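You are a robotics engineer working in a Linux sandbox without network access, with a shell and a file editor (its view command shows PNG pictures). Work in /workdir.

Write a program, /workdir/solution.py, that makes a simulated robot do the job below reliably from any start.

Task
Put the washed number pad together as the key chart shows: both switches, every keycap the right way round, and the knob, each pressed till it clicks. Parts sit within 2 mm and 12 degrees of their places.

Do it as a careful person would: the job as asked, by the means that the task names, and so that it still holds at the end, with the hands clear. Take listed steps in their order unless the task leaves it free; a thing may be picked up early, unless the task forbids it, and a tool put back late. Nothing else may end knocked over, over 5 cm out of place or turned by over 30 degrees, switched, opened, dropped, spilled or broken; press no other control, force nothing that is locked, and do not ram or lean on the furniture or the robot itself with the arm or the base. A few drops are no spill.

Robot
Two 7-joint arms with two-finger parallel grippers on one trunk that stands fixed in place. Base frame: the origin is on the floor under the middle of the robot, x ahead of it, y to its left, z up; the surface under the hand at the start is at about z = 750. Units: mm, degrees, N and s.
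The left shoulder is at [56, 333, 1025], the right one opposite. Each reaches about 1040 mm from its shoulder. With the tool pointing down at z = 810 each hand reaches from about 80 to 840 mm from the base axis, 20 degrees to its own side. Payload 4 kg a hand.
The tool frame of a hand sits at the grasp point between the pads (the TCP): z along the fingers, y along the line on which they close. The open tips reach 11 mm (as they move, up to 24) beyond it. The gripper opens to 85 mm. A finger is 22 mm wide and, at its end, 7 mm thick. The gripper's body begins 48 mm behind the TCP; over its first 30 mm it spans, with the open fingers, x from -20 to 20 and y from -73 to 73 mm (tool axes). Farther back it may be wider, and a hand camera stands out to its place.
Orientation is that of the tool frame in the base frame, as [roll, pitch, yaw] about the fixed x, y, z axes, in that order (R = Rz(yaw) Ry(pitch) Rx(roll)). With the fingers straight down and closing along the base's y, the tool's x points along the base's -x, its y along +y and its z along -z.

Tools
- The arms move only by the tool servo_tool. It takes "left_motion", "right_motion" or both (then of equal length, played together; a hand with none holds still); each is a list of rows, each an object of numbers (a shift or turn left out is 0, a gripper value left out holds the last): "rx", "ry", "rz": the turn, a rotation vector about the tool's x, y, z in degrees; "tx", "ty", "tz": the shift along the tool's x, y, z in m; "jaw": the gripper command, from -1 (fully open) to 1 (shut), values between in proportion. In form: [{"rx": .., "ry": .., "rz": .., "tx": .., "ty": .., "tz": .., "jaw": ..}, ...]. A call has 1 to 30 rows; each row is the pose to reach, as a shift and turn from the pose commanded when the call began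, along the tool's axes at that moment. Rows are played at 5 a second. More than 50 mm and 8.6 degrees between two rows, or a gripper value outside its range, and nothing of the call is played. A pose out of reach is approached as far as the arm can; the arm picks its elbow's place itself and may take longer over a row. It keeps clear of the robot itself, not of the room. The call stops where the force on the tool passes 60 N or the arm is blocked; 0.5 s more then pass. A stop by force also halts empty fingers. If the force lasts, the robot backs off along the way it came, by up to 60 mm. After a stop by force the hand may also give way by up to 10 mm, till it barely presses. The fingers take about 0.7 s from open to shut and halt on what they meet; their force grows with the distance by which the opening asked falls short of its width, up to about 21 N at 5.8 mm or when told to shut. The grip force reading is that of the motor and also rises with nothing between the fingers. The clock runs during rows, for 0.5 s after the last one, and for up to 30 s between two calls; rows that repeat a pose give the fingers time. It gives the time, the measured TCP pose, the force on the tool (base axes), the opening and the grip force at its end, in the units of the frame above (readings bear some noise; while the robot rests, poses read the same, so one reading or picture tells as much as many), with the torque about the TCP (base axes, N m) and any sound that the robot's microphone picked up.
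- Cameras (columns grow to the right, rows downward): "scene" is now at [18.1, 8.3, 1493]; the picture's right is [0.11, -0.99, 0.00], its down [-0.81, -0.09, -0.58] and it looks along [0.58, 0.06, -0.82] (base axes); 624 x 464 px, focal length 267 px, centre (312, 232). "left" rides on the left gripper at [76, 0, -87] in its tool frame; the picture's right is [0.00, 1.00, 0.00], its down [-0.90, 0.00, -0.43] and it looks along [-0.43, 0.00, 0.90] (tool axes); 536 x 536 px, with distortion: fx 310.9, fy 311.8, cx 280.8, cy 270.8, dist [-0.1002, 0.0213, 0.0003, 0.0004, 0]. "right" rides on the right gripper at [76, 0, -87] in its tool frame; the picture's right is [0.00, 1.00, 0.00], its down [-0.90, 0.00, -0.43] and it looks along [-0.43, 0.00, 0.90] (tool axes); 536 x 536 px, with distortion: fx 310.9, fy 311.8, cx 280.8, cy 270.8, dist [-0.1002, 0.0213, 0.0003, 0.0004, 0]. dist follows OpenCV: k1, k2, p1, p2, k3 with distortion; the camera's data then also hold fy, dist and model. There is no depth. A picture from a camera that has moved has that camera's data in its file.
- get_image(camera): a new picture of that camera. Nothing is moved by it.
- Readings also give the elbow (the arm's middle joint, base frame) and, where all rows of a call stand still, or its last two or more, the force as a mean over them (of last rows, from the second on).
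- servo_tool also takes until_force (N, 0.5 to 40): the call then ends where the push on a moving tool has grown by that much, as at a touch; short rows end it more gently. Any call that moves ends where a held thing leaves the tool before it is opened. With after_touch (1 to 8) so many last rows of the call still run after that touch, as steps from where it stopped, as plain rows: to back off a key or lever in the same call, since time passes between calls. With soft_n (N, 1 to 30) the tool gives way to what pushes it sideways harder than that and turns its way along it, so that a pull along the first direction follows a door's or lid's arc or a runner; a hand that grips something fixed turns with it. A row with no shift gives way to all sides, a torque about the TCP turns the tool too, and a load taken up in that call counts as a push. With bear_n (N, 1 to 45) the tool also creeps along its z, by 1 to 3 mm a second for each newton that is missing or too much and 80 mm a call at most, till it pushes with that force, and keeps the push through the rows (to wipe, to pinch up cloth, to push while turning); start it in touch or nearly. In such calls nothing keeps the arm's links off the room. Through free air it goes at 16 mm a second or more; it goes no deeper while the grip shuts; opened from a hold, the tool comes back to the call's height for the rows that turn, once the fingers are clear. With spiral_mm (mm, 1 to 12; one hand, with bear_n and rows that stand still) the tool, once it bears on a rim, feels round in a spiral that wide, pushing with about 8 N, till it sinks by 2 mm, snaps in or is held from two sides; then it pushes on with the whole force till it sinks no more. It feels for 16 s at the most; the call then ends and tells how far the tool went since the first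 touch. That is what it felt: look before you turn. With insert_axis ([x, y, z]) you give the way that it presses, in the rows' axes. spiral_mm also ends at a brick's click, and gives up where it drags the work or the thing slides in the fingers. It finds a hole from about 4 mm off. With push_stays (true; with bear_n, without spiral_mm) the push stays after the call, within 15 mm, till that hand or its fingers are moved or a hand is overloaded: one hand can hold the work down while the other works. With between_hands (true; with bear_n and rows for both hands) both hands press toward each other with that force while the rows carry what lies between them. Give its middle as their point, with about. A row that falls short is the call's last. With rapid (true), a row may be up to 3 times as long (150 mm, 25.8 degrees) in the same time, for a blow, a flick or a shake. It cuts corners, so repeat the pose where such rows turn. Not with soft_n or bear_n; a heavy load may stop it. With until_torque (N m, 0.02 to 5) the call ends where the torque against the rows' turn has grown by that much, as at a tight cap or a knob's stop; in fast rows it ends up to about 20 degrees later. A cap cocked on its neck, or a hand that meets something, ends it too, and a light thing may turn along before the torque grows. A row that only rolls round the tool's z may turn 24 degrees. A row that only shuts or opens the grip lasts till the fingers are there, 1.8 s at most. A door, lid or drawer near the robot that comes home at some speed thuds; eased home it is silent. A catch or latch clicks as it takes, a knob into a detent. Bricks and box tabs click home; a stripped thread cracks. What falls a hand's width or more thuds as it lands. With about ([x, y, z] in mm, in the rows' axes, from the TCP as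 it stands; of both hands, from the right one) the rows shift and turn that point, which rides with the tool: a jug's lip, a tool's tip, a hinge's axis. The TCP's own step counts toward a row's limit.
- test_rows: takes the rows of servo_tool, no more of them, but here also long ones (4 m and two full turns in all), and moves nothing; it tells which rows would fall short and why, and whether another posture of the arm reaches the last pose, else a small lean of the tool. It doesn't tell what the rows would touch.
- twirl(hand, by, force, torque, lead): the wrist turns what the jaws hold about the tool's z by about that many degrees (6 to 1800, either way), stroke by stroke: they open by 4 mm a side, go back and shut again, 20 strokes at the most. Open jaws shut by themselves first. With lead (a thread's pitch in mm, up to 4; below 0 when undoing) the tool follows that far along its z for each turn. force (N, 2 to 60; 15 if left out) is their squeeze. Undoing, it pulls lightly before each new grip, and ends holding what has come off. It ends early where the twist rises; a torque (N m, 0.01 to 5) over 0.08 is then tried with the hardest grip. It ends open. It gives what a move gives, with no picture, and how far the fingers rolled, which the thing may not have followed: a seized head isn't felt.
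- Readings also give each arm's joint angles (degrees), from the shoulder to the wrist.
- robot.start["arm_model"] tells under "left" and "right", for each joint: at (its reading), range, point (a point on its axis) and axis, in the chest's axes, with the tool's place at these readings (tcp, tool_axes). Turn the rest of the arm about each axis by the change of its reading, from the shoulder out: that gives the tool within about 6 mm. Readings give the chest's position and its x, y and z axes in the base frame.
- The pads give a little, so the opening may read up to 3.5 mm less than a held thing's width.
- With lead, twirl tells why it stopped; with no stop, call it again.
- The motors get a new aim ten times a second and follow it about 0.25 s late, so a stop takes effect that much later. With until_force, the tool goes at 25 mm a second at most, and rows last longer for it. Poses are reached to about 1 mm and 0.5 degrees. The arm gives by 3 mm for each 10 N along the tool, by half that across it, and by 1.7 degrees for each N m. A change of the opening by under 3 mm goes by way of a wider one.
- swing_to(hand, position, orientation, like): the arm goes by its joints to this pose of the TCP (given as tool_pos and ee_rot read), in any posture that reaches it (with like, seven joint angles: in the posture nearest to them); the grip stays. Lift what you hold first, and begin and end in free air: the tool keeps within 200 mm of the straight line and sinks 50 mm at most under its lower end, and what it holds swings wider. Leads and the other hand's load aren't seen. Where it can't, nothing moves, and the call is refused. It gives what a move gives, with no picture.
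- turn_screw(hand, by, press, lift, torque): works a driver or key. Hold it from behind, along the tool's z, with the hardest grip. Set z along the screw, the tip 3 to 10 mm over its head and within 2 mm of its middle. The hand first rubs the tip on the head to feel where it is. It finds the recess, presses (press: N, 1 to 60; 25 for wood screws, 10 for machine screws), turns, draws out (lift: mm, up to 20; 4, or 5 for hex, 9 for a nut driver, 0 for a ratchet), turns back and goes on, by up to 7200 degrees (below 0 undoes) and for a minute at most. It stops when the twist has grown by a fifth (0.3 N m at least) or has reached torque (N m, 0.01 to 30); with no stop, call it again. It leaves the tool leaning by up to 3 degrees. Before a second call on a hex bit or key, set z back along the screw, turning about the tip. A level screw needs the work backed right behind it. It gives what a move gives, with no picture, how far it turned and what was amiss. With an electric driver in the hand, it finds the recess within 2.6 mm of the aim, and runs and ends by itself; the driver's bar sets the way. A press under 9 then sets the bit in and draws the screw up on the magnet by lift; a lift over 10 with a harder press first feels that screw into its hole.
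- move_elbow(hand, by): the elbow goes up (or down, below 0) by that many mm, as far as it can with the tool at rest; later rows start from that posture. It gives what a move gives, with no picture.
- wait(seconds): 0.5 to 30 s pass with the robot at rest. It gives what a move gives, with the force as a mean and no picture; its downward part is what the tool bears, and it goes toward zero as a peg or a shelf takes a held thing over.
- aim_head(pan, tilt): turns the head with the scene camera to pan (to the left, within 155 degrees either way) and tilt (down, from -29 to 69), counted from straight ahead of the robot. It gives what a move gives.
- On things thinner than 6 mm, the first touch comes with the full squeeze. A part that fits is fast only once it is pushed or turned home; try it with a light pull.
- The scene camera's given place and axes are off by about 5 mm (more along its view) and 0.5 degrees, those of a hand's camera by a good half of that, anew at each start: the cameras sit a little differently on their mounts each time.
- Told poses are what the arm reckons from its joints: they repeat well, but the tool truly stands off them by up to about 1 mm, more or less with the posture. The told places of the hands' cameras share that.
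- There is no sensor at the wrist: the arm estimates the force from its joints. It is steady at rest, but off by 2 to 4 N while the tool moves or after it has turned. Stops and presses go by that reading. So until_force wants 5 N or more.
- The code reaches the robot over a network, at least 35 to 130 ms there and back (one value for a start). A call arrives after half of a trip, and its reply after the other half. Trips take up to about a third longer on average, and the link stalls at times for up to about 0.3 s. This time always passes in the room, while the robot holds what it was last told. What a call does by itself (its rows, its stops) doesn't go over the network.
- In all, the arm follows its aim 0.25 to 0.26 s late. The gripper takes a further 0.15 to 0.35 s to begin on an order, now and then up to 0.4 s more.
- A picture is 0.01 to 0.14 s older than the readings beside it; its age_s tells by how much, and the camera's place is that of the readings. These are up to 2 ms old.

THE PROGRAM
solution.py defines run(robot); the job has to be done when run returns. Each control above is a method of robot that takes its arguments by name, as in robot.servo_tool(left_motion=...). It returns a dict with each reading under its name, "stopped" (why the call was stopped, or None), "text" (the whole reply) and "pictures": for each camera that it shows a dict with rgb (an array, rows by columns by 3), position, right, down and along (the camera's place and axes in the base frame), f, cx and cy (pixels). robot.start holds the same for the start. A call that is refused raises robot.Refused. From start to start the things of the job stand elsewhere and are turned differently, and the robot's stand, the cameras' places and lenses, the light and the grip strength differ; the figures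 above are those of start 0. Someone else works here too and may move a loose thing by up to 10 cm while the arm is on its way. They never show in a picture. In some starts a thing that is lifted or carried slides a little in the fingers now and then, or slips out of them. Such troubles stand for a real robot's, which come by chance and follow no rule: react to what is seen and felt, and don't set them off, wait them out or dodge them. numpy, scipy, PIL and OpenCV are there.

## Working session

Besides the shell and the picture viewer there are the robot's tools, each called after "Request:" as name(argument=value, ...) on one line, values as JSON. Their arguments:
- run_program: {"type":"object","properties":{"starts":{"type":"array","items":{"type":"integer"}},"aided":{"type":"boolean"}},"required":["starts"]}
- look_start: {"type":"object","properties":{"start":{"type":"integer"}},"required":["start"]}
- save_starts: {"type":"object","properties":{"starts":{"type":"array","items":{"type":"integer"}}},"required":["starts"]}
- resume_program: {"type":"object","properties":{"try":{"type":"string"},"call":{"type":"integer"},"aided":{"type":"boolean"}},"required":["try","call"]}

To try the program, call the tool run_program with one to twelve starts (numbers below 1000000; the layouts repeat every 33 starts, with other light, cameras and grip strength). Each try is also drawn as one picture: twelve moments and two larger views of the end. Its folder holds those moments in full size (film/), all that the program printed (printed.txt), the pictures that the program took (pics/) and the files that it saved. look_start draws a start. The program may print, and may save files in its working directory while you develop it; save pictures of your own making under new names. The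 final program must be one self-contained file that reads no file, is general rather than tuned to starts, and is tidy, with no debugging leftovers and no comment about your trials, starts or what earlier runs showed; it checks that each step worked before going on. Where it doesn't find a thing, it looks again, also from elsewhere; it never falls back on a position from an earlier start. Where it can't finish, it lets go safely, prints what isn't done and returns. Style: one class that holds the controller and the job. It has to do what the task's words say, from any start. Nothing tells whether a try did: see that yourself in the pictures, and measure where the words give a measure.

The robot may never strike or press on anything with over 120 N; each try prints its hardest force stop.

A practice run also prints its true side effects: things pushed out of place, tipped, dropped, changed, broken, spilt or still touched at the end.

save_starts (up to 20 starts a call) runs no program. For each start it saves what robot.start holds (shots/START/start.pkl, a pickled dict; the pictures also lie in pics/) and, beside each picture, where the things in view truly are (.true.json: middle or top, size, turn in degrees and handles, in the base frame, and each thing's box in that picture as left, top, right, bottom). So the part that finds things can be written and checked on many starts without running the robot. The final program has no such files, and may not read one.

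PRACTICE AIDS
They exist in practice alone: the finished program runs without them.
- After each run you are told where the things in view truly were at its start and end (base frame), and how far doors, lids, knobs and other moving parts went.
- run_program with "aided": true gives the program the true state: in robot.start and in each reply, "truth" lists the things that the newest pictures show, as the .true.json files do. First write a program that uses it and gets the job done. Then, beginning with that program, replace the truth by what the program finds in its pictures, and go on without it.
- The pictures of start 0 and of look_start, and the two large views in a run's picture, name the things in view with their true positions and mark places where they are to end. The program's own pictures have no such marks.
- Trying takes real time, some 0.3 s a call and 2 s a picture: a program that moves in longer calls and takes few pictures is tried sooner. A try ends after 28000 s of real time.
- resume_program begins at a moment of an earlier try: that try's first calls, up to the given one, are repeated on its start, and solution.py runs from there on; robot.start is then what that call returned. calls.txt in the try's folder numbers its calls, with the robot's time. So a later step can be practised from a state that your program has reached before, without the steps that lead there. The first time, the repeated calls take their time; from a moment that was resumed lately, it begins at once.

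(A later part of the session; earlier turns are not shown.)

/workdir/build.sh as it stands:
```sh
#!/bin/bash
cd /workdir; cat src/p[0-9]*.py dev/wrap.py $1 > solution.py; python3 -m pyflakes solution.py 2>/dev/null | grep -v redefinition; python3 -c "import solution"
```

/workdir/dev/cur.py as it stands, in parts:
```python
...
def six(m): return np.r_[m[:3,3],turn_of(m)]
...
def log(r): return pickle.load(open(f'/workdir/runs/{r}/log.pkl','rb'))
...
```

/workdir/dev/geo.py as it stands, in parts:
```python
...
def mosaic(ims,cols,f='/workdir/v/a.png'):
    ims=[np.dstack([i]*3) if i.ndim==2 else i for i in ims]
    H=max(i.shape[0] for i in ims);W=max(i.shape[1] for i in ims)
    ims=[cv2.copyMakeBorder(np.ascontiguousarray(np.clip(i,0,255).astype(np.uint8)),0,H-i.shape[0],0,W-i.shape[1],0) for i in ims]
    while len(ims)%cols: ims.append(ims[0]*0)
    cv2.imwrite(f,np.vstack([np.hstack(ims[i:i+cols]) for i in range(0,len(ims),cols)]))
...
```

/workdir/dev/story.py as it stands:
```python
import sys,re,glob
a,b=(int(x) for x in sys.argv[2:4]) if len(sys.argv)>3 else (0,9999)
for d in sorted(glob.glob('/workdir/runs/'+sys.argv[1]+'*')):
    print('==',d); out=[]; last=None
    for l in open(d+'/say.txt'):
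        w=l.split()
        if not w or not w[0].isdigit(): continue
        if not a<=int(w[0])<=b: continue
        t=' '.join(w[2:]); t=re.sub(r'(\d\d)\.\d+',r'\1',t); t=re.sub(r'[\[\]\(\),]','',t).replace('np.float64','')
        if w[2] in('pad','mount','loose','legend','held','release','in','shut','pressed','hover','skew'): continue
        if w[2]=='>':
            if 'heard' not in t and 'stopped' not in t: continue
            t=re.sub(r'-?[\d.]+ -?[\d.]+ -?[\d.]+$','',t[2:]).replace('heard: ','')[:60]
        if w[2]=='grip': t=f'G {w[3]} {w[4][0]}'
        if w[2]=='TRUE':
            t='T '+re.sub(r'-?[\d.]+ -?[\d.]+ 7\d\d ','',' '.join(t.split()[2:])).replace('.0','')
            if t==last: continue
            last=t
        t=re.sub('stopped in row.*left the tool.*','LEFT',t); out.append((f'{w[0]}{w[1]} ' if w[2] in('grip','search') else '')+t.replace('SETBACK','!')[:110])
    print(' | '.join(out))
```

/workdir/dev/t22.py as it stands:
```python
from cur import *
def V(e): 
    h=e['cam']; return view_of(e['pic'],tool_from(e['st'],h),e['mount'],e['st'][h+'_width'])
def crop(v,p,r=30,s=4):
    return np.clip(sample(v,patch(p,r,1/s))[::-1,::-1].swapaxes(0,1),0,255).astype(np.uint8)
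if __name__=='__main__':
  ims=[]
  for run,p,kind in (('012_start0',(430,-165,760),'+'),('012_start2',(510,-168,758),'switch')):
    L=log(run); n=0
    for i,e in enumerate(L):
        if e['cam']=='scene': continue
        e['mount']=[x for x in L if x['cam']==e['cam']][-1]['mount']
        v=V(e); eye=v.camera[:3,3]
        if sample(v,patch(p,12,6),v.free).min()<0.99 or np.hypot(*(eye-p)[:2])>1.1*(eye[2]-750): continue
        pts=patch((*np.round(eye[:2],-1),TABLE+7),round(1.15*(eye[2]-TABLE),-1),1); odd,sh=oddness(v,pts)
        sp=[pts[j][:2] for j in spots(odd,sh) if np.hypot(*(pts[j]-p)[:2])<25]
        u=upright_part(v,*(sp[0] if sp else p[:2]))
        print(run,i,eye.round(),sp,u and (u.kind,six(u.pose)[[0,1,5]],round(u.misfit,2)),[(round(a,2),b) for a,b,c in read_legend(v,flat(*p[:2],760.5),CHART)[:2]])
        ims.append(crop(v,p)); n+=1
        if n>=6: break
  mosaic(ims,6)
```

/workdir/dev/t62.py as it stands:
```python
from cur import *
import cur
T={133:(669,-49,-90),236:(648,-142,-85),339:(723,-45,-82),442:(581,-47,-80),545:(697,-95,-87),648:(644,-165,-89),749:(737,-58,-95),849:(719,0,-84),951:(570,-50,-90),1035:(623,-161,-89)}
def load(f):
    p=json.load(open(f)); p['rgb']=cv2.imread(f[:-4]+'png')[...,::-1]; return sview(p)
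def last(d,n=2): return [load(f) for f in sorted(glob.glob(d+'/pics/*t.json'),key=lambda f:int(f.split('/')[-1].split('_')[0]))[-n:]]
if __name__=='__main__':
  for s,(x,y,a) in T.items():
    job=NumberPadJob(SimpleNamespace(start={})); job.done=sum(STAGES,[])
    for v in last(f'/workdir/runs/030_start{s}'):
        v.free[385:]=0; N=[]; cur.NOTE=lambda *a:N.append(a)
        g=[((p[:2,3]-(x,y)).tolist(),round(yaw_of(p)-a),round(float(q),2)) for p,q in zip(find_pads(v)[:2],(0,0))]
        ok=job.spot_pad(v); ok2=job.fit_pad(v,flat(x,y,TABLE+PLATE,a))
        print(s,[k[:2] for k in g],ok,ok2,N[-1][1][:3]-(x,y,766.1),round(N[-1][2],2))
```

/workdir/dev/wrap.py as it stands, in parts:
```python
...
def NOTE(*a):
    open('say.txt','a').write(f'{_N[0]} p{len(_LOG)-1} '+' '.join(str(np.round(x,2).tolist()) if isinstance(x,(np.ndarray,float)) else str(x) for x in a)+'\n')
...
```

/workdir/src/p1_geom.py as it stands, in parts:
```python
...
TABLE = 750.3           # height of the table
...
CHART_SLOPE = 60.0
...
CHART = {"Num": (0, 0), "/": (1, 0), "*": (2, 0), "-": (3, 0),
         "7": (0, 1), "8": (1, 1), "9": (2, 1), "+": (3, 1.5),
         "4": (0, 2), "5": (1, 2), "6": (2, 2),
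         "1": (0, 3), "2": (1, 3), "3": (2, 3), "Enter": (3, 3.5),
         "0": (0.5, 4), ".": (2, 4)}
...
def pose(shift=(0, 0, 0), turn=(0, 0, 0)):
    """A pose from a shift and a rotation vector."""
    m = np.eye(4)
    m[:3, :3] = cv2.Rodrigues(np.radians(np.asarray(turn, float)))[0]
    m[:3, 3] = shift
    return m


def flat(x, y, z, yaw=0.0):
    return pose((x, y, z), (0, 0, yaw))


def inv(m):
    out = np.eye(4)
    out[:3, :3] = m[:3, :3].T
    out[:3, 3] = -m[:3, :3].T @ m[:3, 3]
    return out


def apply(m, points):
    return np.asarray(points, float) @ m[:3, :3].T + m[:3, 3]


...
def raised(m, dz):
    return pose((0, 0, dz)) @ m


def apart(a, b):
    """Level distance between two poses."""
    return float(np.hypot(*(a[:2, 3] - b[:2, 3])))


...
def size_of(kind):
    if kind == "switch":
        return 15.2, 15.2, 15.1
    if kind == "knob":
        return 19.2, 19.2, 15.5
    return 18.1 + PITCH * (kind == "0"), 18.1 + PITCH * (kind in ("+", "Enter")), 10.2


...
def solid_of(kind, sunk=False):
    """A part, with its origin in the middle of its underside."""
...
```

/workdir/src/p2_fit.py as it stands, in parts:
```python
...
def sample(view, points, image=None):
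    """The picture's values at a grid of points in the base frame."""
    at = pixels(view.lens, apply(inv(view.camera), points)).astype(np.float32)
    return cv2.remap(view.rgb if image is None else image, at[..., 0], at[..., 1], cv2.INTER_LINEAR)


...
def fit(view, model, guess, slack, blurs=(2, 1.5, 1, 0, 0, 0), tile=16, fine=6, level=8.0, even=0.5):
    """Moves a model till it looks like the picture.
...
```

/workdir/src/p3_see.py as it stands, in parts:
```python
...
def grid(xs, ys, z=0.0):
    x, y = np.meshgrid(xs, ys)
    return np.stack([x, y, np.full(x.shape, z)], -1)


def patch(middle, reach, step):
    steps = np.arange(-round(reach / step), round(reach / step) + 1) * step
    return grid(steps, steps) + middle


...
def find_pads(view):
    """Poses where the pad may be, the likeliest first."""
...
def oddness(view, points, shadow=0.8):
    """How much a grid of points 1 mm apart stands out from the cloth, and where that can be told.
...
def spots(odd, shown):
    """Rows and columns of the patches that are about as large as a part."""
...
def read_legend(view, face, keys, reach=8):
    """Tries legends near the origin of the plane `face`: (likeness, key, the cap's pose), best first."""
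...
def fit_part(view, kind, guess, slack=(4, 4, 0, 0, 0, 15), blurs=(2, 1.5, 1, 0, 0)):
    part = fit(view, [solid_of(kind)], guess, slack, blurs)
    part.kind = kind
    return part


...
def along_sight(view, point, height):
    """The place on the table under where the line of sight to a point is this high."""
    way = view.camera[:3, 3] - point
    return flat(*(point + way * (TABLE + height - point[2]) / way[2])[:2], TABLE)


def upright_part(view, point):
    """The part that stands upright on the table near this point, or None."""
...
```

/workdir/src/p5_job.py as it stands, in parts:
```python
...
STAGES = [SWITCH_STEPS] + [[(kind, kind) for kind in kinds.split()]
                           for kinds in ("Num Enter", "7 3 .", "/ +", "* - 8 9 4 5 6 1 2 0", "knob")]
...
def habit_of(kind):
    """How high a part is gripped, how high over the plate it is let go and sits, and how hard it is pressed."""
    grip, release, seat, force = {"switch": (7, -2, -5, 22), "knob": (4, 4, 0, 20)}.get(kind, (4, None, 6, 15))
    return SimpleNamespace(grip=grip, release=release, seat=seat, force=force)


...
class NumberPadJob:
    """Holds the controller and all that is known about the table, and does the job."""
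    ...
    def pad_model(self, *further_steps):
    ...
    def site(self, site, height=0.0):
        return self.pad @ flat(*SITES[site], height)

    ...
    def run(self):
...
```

```bash
cd /workdir/dev && export OMP_NUM_THREADS=1 OPENBLAS_NUM_THREADS=1; cat > t61.py <<'E'
from t62 import *
cur.NOTE=lambda *a:None
ims=[]
for d in sorted(glob.glob(f'/workdir/runs/{sys.argv[1]}*'),key=lambda d:int(d.split('start')[1])):
    job=NumberPadJob(SimpleNamespace(start={})); job.done=sum(STAGES,[]); R={}; K=[]; model=job.pad_model(); mis=[]
    for v in last(d):
        v.free[385:]=0; F=[]
        for g in find_pads(v):
            if apart(g,v.camera)>140: continue
            for s in ((0,0),(6,0),(-6,0),(0,6),(0,-6)):
                if any(f.misfit<0.13 for f in F): break
                f=fit(v,model,g@flat(*s,0),(8,8,0,0,0,8),(8,6,6,4,3,2),tile=96,fine=1,level=13,even=100)
                for _ in range(3): f=fit(v,model,f.pose,(4,4,4,0,0,3),(3,2,1,0,0),tile=24,fine=3,level=13)
                F.append(f)
        f=min(F,key=lambda f:f.misfit); job.pad=f.pose; mis.append(round(f.misfit,2))
        for k in list(CHART)+['knob']:
            g=job.site(k,habit_of(k).seat)
            f=fit(v,[solid_of(k)],g,(2,2,0,0,0,10*(k!='knob')),(1,1,0,0,0,0),level=size_of(k)[2])
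            R.setdefault(k,[]).append(six(inv(g)@f.pose)[[0,1,5]])
        eye=apply(inv(g),v.camera[:3,3]); K.append(eye[:2]/(eye[2]-12))
        im=sample(v,apply(job.pad,grid(np.arange(-55,55,.45),np.arange(75,-75,-.45),16)))
    M={k:np.mean(x,0) for k,x in R.items()}
    dz=float(np.dot(R['knob'][0][:2]-R['knob'][1][:2],K[1]-K[0])/np.sum((K[1]-K[0])**2))
    print(d[14:],mis,'worst cap shift %.1f mm, turn %.1f deg; knob shift %.1f, height %+.1f'%(max(np.hypot(*M[k][:2]) for k in CHART),max(abs(M[k][2]) for k in CHART),np.hypot(*M['knob'][:2]),dz),flush=True)
    ims.append(np.clip(im*1.2,0,255).astype(np.uint8)[...,::-1])
mosaic(ims,5 if len(ims)<11 else 6)
E
rm ../v/a.png; timeout 570 python3 t61.py 030
```

```text
030_start133 [0.07, 0.07] worst cap shift 0.2 mm, turn 3.4 deg; knob shift 0.2, height +0.9
030_start236 [0.09, 0.09] worst cap shift 0.1 mm, turn 2.1 deg; knob shift 0.2, height +0.6
030_start339 [0.07, 0.05] worst cap shift 0.2 mm, turn 5.4 deg; knob shift 0.2, height +0.8
030_start442 [0.1, 0.09] worst cap shift 0.1 mm, turn 1.4 deg; knob shift 0.1, height +0.7
030_start545 [0.09, 0.08] worst cap shift 0.1 mm, turn 4.3 deg; knob shift 0.2, height +0.9
030_start648 [0.08, 0.08] worst cap shift 0.2 mm, turn 2.2 deg; knob shift 0.2, height +0.9
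030_start749 [0.04, 0.04] worst cap shift 0.1 mm, turn 2.2 deg; knob shift 0.1, height +0.8
030_start849 [0.06, 0.04] worst cap shift 0.2 mm, turn 3.4 deg; knob shift 0.3, height +0.7
030_start951 [0.12, 0.23] worst cap shift 0.6 mm, turn 1.8 deg; knob shift 0.8, height -0.5
030_start1035 [0.09, 0.26] worst cap shift 0.6 mm, turn 5.4 deg; knob shift 0.5, height +0.3
```

View /workdir/v/a.png

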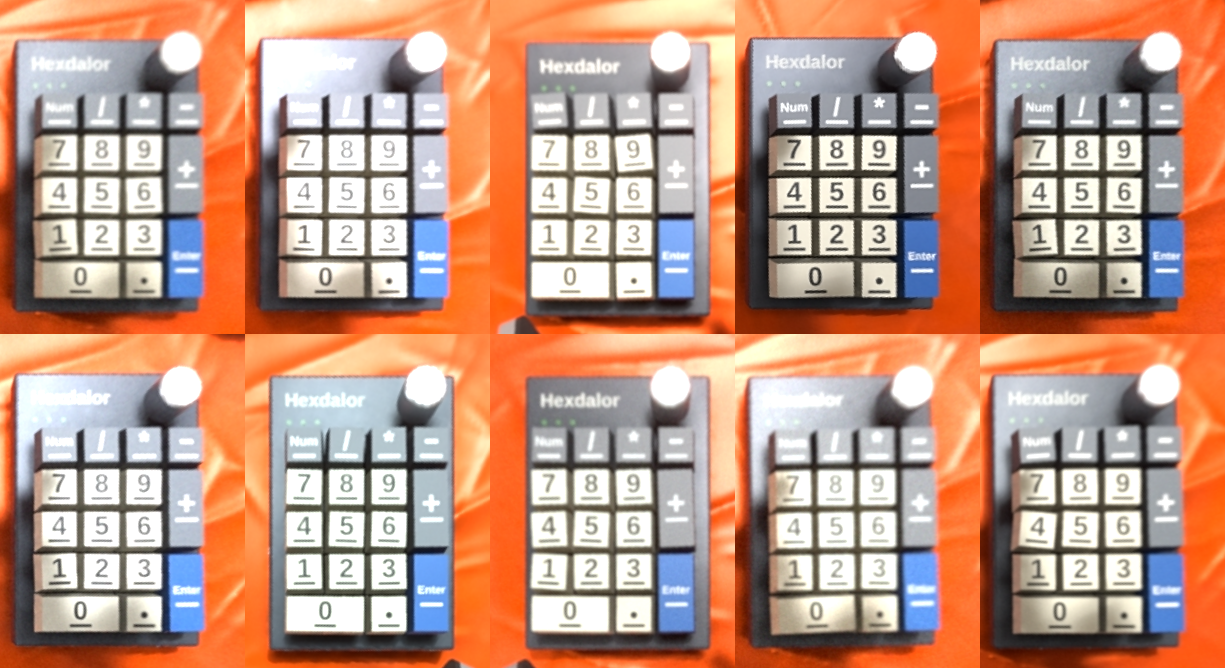

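```bash
cd /workdir/dev && export OMP_NUM_THREADS=1; cat > t67.py <<'E'
from t22 import *
ims=[]
for r in ('029_start31','029_start28'):
    L=log(r); best=[]
    P=lambda c,s: apply(c@pose(turn=(CHART_SLOPE,0,0)),grid(np.arange(-125,125,s),np.arange(265,-5,-s)))
    for i,e in enumerate(L):
        if e['cam']=='scene': continue
        v=V(e); q=apply(inv(v.camera),P(e['chart'],20))
        best.append(((sample(v,P(e['chart'],20),v.free)*(q[...,2]>50)).mean(),i))
    e=L[max(best)[1]]; ims.append(np.clip(sample(V(e),P(e['chart'],.45))*1.3,0,255).astype(np.uint8)[...,::-1]); del L
mosaic(ims,2)
E
python3 t67.py; cat > x9.py <<'E'
def EXPERIMENT(job):
    pick=job.pick; todo={1:(40,-50,10),8:(-60,30,-15),15:(19,3,0),18:(5,70,20)}
    def p(grip):
        h=pick(grip)
        if len(job.done) in todo:
            x,y,a=todo.pop(len(job.done)); NOTE('== SHIFT',x,y,a); job.pad=job.pad@flat(x,y,0,a)
        return h
    job.pick=p; job.run()
print=lambda *a: None if a[0]=='Setback:' else (NOTE(*a),__builtins__['print'](*a) if isinstance(__builtins__,dict) else __builtins__.print(*a))
E
cd ..; ./build.sh dev/x9.py
```

```text
(no output)
```

View /workdir/v/a.png

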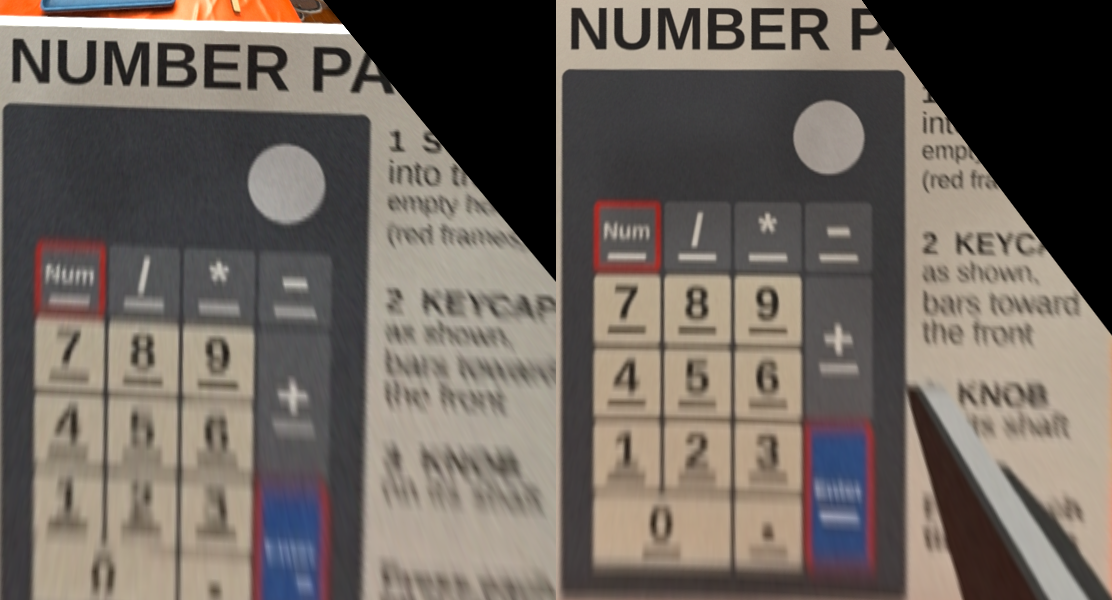

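Request:
run_program(starts=[236,339,648], aided=true)

```text
start 236: the program ran to its end; ended at 783 s after 564 calls; force stops 0; side effects: none; picture: runs/031_start236/film.png
truly, at the start (base frame, mm): number pad middle [648.0, -142.0, 763.0], turned -85.0 degrees; loose key switch middle [628.0, -246.0, 758.0], turned -104.0 degrees; loose key switch middle [588.0, -261.0, 758.0], turned -63.0 degrees; lock keycap middle [641.0, 22.0, 755.0], turned -30.0 degrees; divide keycap middle [609.0, 116.0, 755.0], turned -164.0 degrees; times keycap middle [478.0, -263.0, 755.0], turned -107.0 degrees; minus keycap middle [673.0, -35.0, 755.0], turned -97.0 degrees; seven keycap middle [487.0, -55.0, 755.0], turned -122.0 degrees; eight keycap middle [540.0, 90.0, 755.0], turned -109.0 degrees; nine keycap middle [587.0, -224.0, 755.0], turned -174.0 degrees; plus keycap middle [536.0, -443.0, 755.0], turned 17.0 degrees; four keycap middle [555.0, -17.0, 755.0], turned -91.0 degrees; five keycap middle [671.0, -265.0, 755.0], turned -17.0 degrees; six keycap middle [480.0, -173.0, 755.0], turned -93.0 degrees; one keycap middle [475.0, -306.0, 755.0], turned -99.0 degrees; two keycap middle [516.0, -101.0, 755.0], turned -75.0 degrees
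truly, at the end (base frame, mm): number pad middle [648.0, -142.0, 763.0], turned -85.0 degrees; loose key switch middle [671.0, -111.0, 769.0], turned -86.0 degrees; loose key switch middle [609.0, -174.0, 769.0], turned -85.0 degrees; lock keycap middle [671.0, -111.0, 778.0], turned -85.0 degrees; divide keycap middle [673.0, -130.0, 778.0], turned -84.0 degrees; times keycap middle [674.0, -149.0, 778.0], turned -87.0 degrees; minus keycap middle [676.0, -168.0, 778.0], turned -85.0 degrees; seven keycap middle [652.0, -113.0, 778.0], turned -87.0 degrees; eight keycap middle [654.0, -132.0, 778.0], turned -86.0 degrees; nine keycap middle [655.0, -151.0, 778.0], turned -85.0 degrees; plus keycap middle [647.0, -171.0, 778.0], turned -84.0 degrees; four keycap middle [633.0, -114.0, 778.0], turned -85.0 degrees; five keycap middle [635.0, -133.0, 778.0], turned -85.0 degrees; six keycap middle [636.0, -152.0, 778.0], turned -86.0 degrees; one keycap middle [614.0, -116.0, 778.0], turned -86.0 degrees; two keycap middle [616.0, -135.0, 778.0], turned -86.0 degrees
All parts have clicked home.

start 339: the program ran to its end; ended at 868 s after 629 calls; force stops 0; side effects: none; picture: runs/031_start339/film.png
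truly, at the start (base frame, mm): number pad middle [725.0, -47.0, 763.0], turned -83.0 degrees; loose key switch middle [800.0, -141.0, 758.0], turned -62.0 degrees; loose key switch middle [607.0, -191.0, 758.0], turned -98.0 degrees; lock keycap middle [609.0, 36.0, 755.0], turned 18.0 degrees; divide keycap middle [654.0, 144.0, 755.0], turned -131.0 degrees; times keycap middle [600.0, -153.0, 755.0], turned 173.0 degrees; minus keycap middle [843.0, -52.0, 755.0], turned -70.0 degrees; seven keycap middle [620.0, -13.0, 755.0], turned 126.0 degrees; eight keycap middle [642.0, 196.0, 755.0], turned 161.0 degrees; nine keycap middle [651.0, -151.0, 755.0], turned -171.0 degrees; plus keycap middle [584.0, -237.0, 755.0], turned -149.0 degrees; four keycap middle [563.0, 76.0, 755.0], turned -98.0 degrees; five keycap middle [744.0, -142.0, 755.0], turned -75.0 degrees; six keycap middle [813.0, 55.0, 755.0], turned -102.0 degrees; one keycap middle [702.0, -160.0, 755.0], turned -172.0 degrees; two keycap middle [751.0, 72.0, 755.0], turned 4.0 degrees
truly, at the end (base frame, mm): number pad middle [725.0, -47.0, 763.0], turned -83.0 degrees; lock keycap middle [747.0, -16.0, 778.0], turned -89.0 degrees; divide keycap middle [749.0, -35.0, 778.0], turned -83.0 degrees; times keycap middle [752.0, -54.0, 778.0], turned -82.0 degrees; minus keycap middle [754.0, -73.0, 778.0], turned -84.0 degrees; seven keycap middle [728.0, -18.0, 778.0], turned -83.0 degrees; eight keycap middle [730.0, -37.0, 778.0], turned -83.0 degrees; nine keycap middle [733.0, -56.0, 778.0], turned -83.0 degrees; plus keycap middle [726.0, -76.0, 778.0], turned -82.0 degrees; four keycap middle [709.0, -21.0, 778.0], turned -84.0 degrees; five keycap middle [712.0, -39.0, 778.0],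 turned -83.0 degrees; six keycap middle [714.0, -58.0, 778.0], turned -82.0 degrees; one keycap middle [690.0, -23.0, 778.0], turned -83.0 degrees; two keycap middle [693.0, -42.0, 778.0], turned -81.0 degrees; three keycap middle [695.0, -61.0, 778.0], turned -83.0 degrees; enter keycap middle [688.0, -81.0, 778.0], turned -83.0 degrees
All parts have clicked home.

start 648: the program ran to its end; ended at 583 s after 490 calls; force stops 0; side effects: none; picture: runs/031_start648/film.png
truly, at the start (base frame, mm): number pad middle [645.0, -165.0, 763.0], turned -89.0 degrees; loose key switch middle [536.0, -181.0, 758.0], turned -61.0 degrees; loose key switch middle [625.0, -284.0, 758.0], turned 13.0 degrees; lock keycap middle [652.0, 10.0, 755.0], turned 170.0 degrees; divide keycap middle [581.0, 122.0, 755.0], turned -56.0 degrees; times keycap middle [490.0, -170.0, 755.0], turned 169.0 degrees; minus keycap middle [658.0, -42.0, 755.0], turned 24.0 degrees; seven keycap middle [469.0, -69.0, 755.0], turned -57.0 degrees; eight keycap middle [601.0, -61.0, 755.0], turned -170.0 degrees; nine keycap middle [508.0, -219.0, 755.0], turned -171.0 degrees; plus keycap middle [474.0, -352.0, 755.0], turned -98.0 degrees; four keycap middle [568.0, 43.0, 755.0], turned -120.0 degrees; five keycap middle [584.0, -281.0, 755.0], turned -75.0 degrees; six keycap middle [547.0, -117.0, 755.0], turned -112.0 degrees; one keycap middle [541.0, -339.0, 755.0], turned -169.0 degrees; two keycap middle [547.0, -4.0, 755.0], turned -76.0 degrees
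truly, at the end (base frame, mm): number pad middle [645.0, -166.0, 763.0], turned -89.0 degrees; loose key switch middle [670.0, -137.0, 769.0], turned -90.0 degrees; loose key switch middle [604.0, -195.0, 769.0], turned -89.0 degrees; lock keycap middle [670.0, -137.0, 778.0], turned -91.0 degrees; divide keycap middle [670.0, -156.0, 778.0], turned -88.0 degrees; times keycap middle [670.0, -175.0, 778.0], turned -89.0 degrees; minus keycap middle [671.0, -194.0, 778.0], turned -89.0 degrees; seven keycap middle [651.0, -137.0, 778.0], turned -89.0 degrees; eight keycap middle [651.0, -156.0, 778.0], turned -90.0 degrees; nine keycap middle [651.0, -175.0, 778.0], turned -89.0 degrees; plus keycap middle [642.0, -194.0, 778.0], turned -88.0 degrees; four keycap middle [632.0, -137.0, 778.0], turned -91.0 degrees; five keycap middle [632.0, -156.0, 778.0], turned -88.0 degrees; six keycap middle [632.0, -175.0, 778.0], turned -88.0 degrees; one keycap middle [613.0, -137.0, 778.0], turned -89.0 degrees; two keycap middle [613.0, -156.0, 778.0], turned -89.0 degrees
All parts have clicked home.
```

```bash
cd /workdir; python3 dev/story.py 031 | sed -E 's/ \| snap//g; s/[0-9]+p[0-9]+ G ([^ ]+) [lr]  \|/\1/g' | cut -c1-2300; grep -h -A9 SHIFT runs/031_start648/say.txt | grep -E "SHIFT|pad" | cut -c1-100
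```

```text
== /workdir/runs/031_start236
try namespacepose=array 7.99277227e-02 9.96800662e-01 5.39448213e-07 | switch 46p11 G switch r | == SHIFT 40 -50 10 | try namespacepose=array 8.34140772e-02 9.96514973e-01 2.75566268e-07  | Num Enter 3 stray . False 18 -44 17 20 0.02 | examined . 672 -220 755 0 0.89 0.1 | examined . 651 -226 755 0 1.09 0.21 | examined . 646 -217 755 0 0.8 0.11 | examined . 566 -69 755 0 1.04 0.07 | examined . 547 29 755 0 0.65 0.54 | . 7 + 276p67 G / r | == SHIFT -60 30 -15 | try namespacepose=array 7.46939644e-02 9.97206504e-01 -1.18155970e-07  | * 6 8 4 2 1 440p97 G 0 r | == SHIFT 19 3 0 | try namespacepose=array 7.91860251e-02 9.96859856e-01 3.25810193e-07  | - 9 511p111 G 5 r | == SHIFT 5 70 20 | try namespacepose=array 4.96731435e-02 9.98765527e-01 -1.19239897e-06  | knob All parts have clicked home. | wall 1000
== /workdir/runs/031_start339
try namespacepose=array 1.28291986e-01 9.91736440e-01 7.46484909e-07 | 23p9 G switch r | LEFT | ! lost on the way | examined switch 606 -190 757 0 0.27 0.41 | switch 62p15 G switch r | == SHIFT 40 -50 10 | try namespacepose=array 1.31558842e-01 9.91308363e-01 6.92423161e-08  | Enter Num . 7 184p36 G 3 r | LEFT | ! lost on the way | 3 + 243p46 G / l | == SHIFT -60 30 -15 | try namespacepose=array 1.27923851e-01 9.91783993e-01 4.98962338e-08  | 0 295p56 G 1 r | LEFT | ! lost on the way | stray 1 False -32 -58 17 20 0.1 | examined 1 715 -195 755 180 0.05 0.66 | set down 1 610 -104 764 106 3 | examined 1 611 -103 758 98 0.2 0.64 | set down 1 600 -12 758 24 1 | 1 4 9 5 * 465p86 G 2 l | == SHIFT 19 3 0 | set down 2 730 40 750 0.0 1 | 480p88 G 2 l | try namespacepose=array 1.31133772e-01 9.91364683e-01 -2.12121485e-07  | 8 6 555p102 G - r | == SHIFT 5 70 20 | try namespacepose=array 1.22920567e-01 9.92416512e-01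 7.62165065e-08  | ! not where it was seen | examined knob 724 261 758 0 0.21 0.58 | ! not where it was seen | examined knob 724 261 758 0 0.21 0.58 | 603p116 G knob l | the left tool went since the first touch: -0.1 0.1 -6.0 stop  | All parts have clicked home. | wall 1200
== /workdir/runs/031_start648
try namespacepose=array 1.51728549e-02 9.99884886e-01 8.34704527e-07 | switch 45p11 G switch r | == SHIFT 40 -50 10 | try namespacepose=array 1.52226582e-02 9.99884129e-01 2.37490766e-07  | Enter Num 7 3 . + 202p39 G / r | == SHIFT -60 30 -15 | try namespacepose=array 1.67319381e-02 9.99860011e-01 -5.12694681e-08  | 2 5 6 0 4 - 364p69 G 1 r | == SHIFT 19 3 0 | try namespacepose=array 1.66595962e-02 9.99861219e-01 -2.45018107e-08  | 9 8 437p83 G * r | == SHIFT 5 70 20 | try namespacepose=array 2.06954072e-02 9.99785827e-01 4.31753507e-07  | knob All parts have clicked home. | wall 815
50 p11 == SHIFT 40 -50 10
53 p12 pad [595.31, -206.5, 765.63, 0.0, 0.0, -78.76] 0.89 0.95
207 p39 == SHIFT -60 30 -15
210 p40 pad [673.76, -105.03, 767.35, -0.0, 0.0, -104.33] 0.75 0.68
369 p69 == SHIFT 19 3 0
372 p70 pad [647.26, -183.89, 767.44, -0.0, 0.0, -89.49] 0.72 0.54
442 p83 == SHIFT 5 70 20
445 p84 pad [713.88, -167.47, 765.54, -0.0, 0.0, -69.09] 0.71 0.6
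```

```bash
cd /workdir/dev && export OMP_NUM_THREADS=1; sed -i "/NOTE('try', fits)/d" ../src/p5_job.py; cat > t68.py <<'E'
from t22 import *
import cur; cur.NOTE=lambda *a:None
ims=[]
for run,p,kind in (('031_start236',(547,29,757),'.'),('031_start339',(724,261,757),'knob')):
    L=log(run); n=0; idx=list(enumerate(L)); 
    for i,e in (idx if kind=='.' else idx[106:]):
        if e['cam']=='scene': continue
        e['mount']=[x for x in L if x['cam']==e['cam']][-1]['mount']
        v=V(e); eye=v.camera[:3,3]
        if sample(v,patch(p,12,6),v.free).min()<0.99 or np.hypot(*(eye-p)[:2])>0.8*(eye[2]-750) or (kind,kind) in e['done']: continue
        pts=patch((*np.round(eye[:2],-1),TABLE+7),round(1.15*(eye[2]-TABLE),-1),1); odd,sh=oddness(v,pts)
        sp=[pts[j] for j in spots(odd,sh) if np.hypot(*(pts[j]-p)[:2])<25]; q=sp[0] if sp else np.array(p,float)
        u=upright_part(v,q); R=read_legend(v,raised(along_sight(v,q,6),10.2),CHART,11)[:2]; c=fit_part(v,R[0][1],R[0][2])
        k=fit_part(v,'knob',flat(*p[:2],TABLE),(4,4,0,0,0,0))
        print(i,int(eye[2]),len(sp),u and (u.kind,round(u.misfit,2)),[(round(a,2),b) for a,b,_ in R],*((round(c.misfit,2),c.colours['top'].round(),c.colours['ink'].round()) if kind=='.' else (round(k.misfit,2),k.colours['top'].round(),round(k.shown,2))))
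        ims.append(crop(v,p,25)[...,::-1]); n+=1
        if n>=12: break
    del L
mosaic(ims,6)
E
python3 t68.py
```

```text
1 1072 1 ('knob', 0.15) [(0.66, 'Enter'), (0.64, 'Num')] 0.94 [254. 198. 159.] [246. 207. 185.]
2 1073 1 ('knob', 0.05) [(0.74, '-'), (0.72, '/')] 0.54 [234. 206. 200.] [245. 215. 190.]
3 1074 1 ('knob', 0.03) [(0.59, '-'), (0.59, '+')] 0.68 [230. 209. 204.] [227. 179. 164.]
4 1073 1 ('knob', 0.07) [(0.58, '4'), (0.58, '7')] 0.78 [246. 112.  46.] [167.  16. -27.]
8 1075 1 ('knob', 0.16) [(0.78, '/'), (0.76, '-')] 0.7 [182. 153. 152.] [170. 151. 142.]
15 912 1 ('knob', 0.1) [(0.59, '-'), (0.58, '/')] 0.84 [135.  74.  55.] [137.  68.  44.]
29 1015 1 ('knob', 0.15) [(0.73, '-'), (0.73, '/')] 0.72 [173. 143. 140.] [129. 146. 151.]
42 931 1 ('knob', 0.07) [(0.47, '.'), (0.43, '1')] 0.97 [227. 113.  60.] [252. 302. 330.]
50 1015 1 ('knob', 0.17) [(0.54, 'Enter'), (0.54, 'Num')] 0.67 [235. 161. 133.] [254. 120.  65.]
53 938 1 ('knob', 0.1) [(0.54, '1'), (0.47, '7')] 0.88 [228. 110.  64.] [113.  13. -22.]
54 931 1 ('knob', 0.17) [(0.58, 'Num'), (0.56, 'Enter')] 0.8 [254. 197. 159.] [255. 208. 171.]
109 1013 1 ('knob', 0.16) [(0.55, '1'), (0.52, '4')] 0.11 [244. 234. 228.] 1.0
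110 929 1 ('knob', 0.13) [(0.49, '7'), (0.48, '1')] 0.14 [249. 244. 239.] 1.0
111 929 1 ('knob', 0.22) [(0.49, '7'), (0.49, '1')] 0.11 [156. 139. 131.] 1.0
113 1013 1 ('knob', 0.18) [(0.55, '4'), (0.55, '1')] 0.15 [232. 222. 217.] 1.0
114 929 1 ('knob', 0.14) [(0.5, '7'), (0.46, '-')] 0.13 [230. 225. 221.] 1.0
115 929 1 ('knob', 0.22) [(0.52, 'Enter'), (0.51, '/')] 0.11 [143. 128. 120.] 1.0
116 937 1 ('knob', 0.09) [(0.52, 'Num'), (0.51, '1')] 0.08 [202. 193. 188.] 1.0
```

View /workdir/v/a.png

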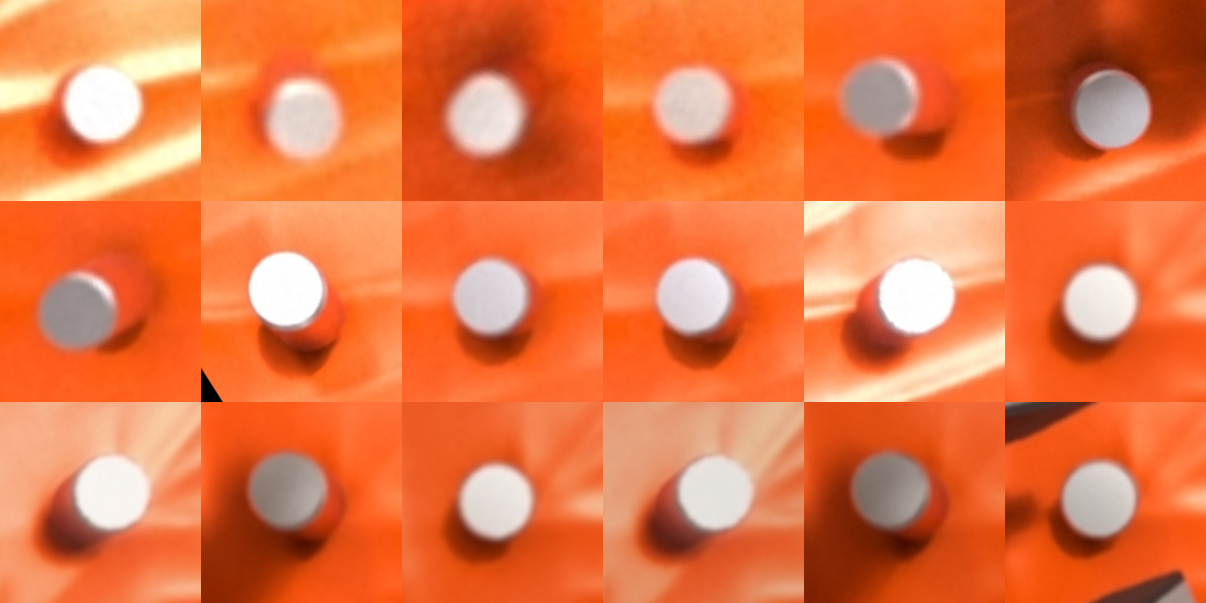

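```bash
cd /workdir; ls; cat final.sh; ls dev | head -100; wc -l src/*
```

```text
build.sh
dev
final.sh
pics
runs
shots
solution.py
src
src_bak1
src_bak2
src_bak3
src_bak4
start0
v
#!/bin/bash
cd /workdir; cat src/p[0-9]*.py | grep -vE '^\s*(NOTE|KEEP)\(' > solution.py
python3 -c "import solution"; grep -nE "NOTE|KEEP|six\(|open\(" solution.py; awk 'length>120{print FILENAME": "FNR": "length": "$0}' solution.py; wc -l solution.py
R.pkl
R42.pkl
a.txt
b.txt
bench.pkl
bench.py
bench_make.py
bench_out.pkl
brief.py
caps0.pkl
cur.py
e1.py
e2.py
e3.py
e4.py
e5.py
e6.py
e7.py
e8.py
e9.py
ed.py
exp_base.py
false.pkl
final_030.py
fit0.py
fit1.py
geo.py
he0.npy
he1.npy
held.pkl
leg.pkl
lib0.py
lying.pkl
mos.py
onpad.pkl
pad0.pkl
sits.pkl
story.py
stray.pkl
stray2.pkl
summ.py
summ2.py
sw.pkl
t1.py
t10.py
t11.py
t12.py
t13.py
t14.py
t15.py
t16.py
t2.py
t20.py
t21.py
t22.py
t23.py
t24.py
t25.py
t26.py
t27.py
t28.py
t29.py
t3.py
t30.py
t31.py
t32.py
t33.py
t34.py
t35.py
t36.py
t37.py
t38.py
t39.py
t4.py
t40.py
t41.py
t42.py
t43.py
t44.py
t45.py
t46.py
t47.py
t48.py
t49.py
t5.py
t50.py
t51.py
t52.py
t53.py
t54.py
t55.py
t56.py
t57.py
t58.py
t59.py
t6.py
t60.py
t61.py
t62.py
t63.py
  240 src/p1_geom.py
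  130 src/p2_fit.py
  323 src/p3_see.py
   79 src/p4_arm.py
  858 src/p5_job.py
    4 src/p9_run.py
 1634 total
```

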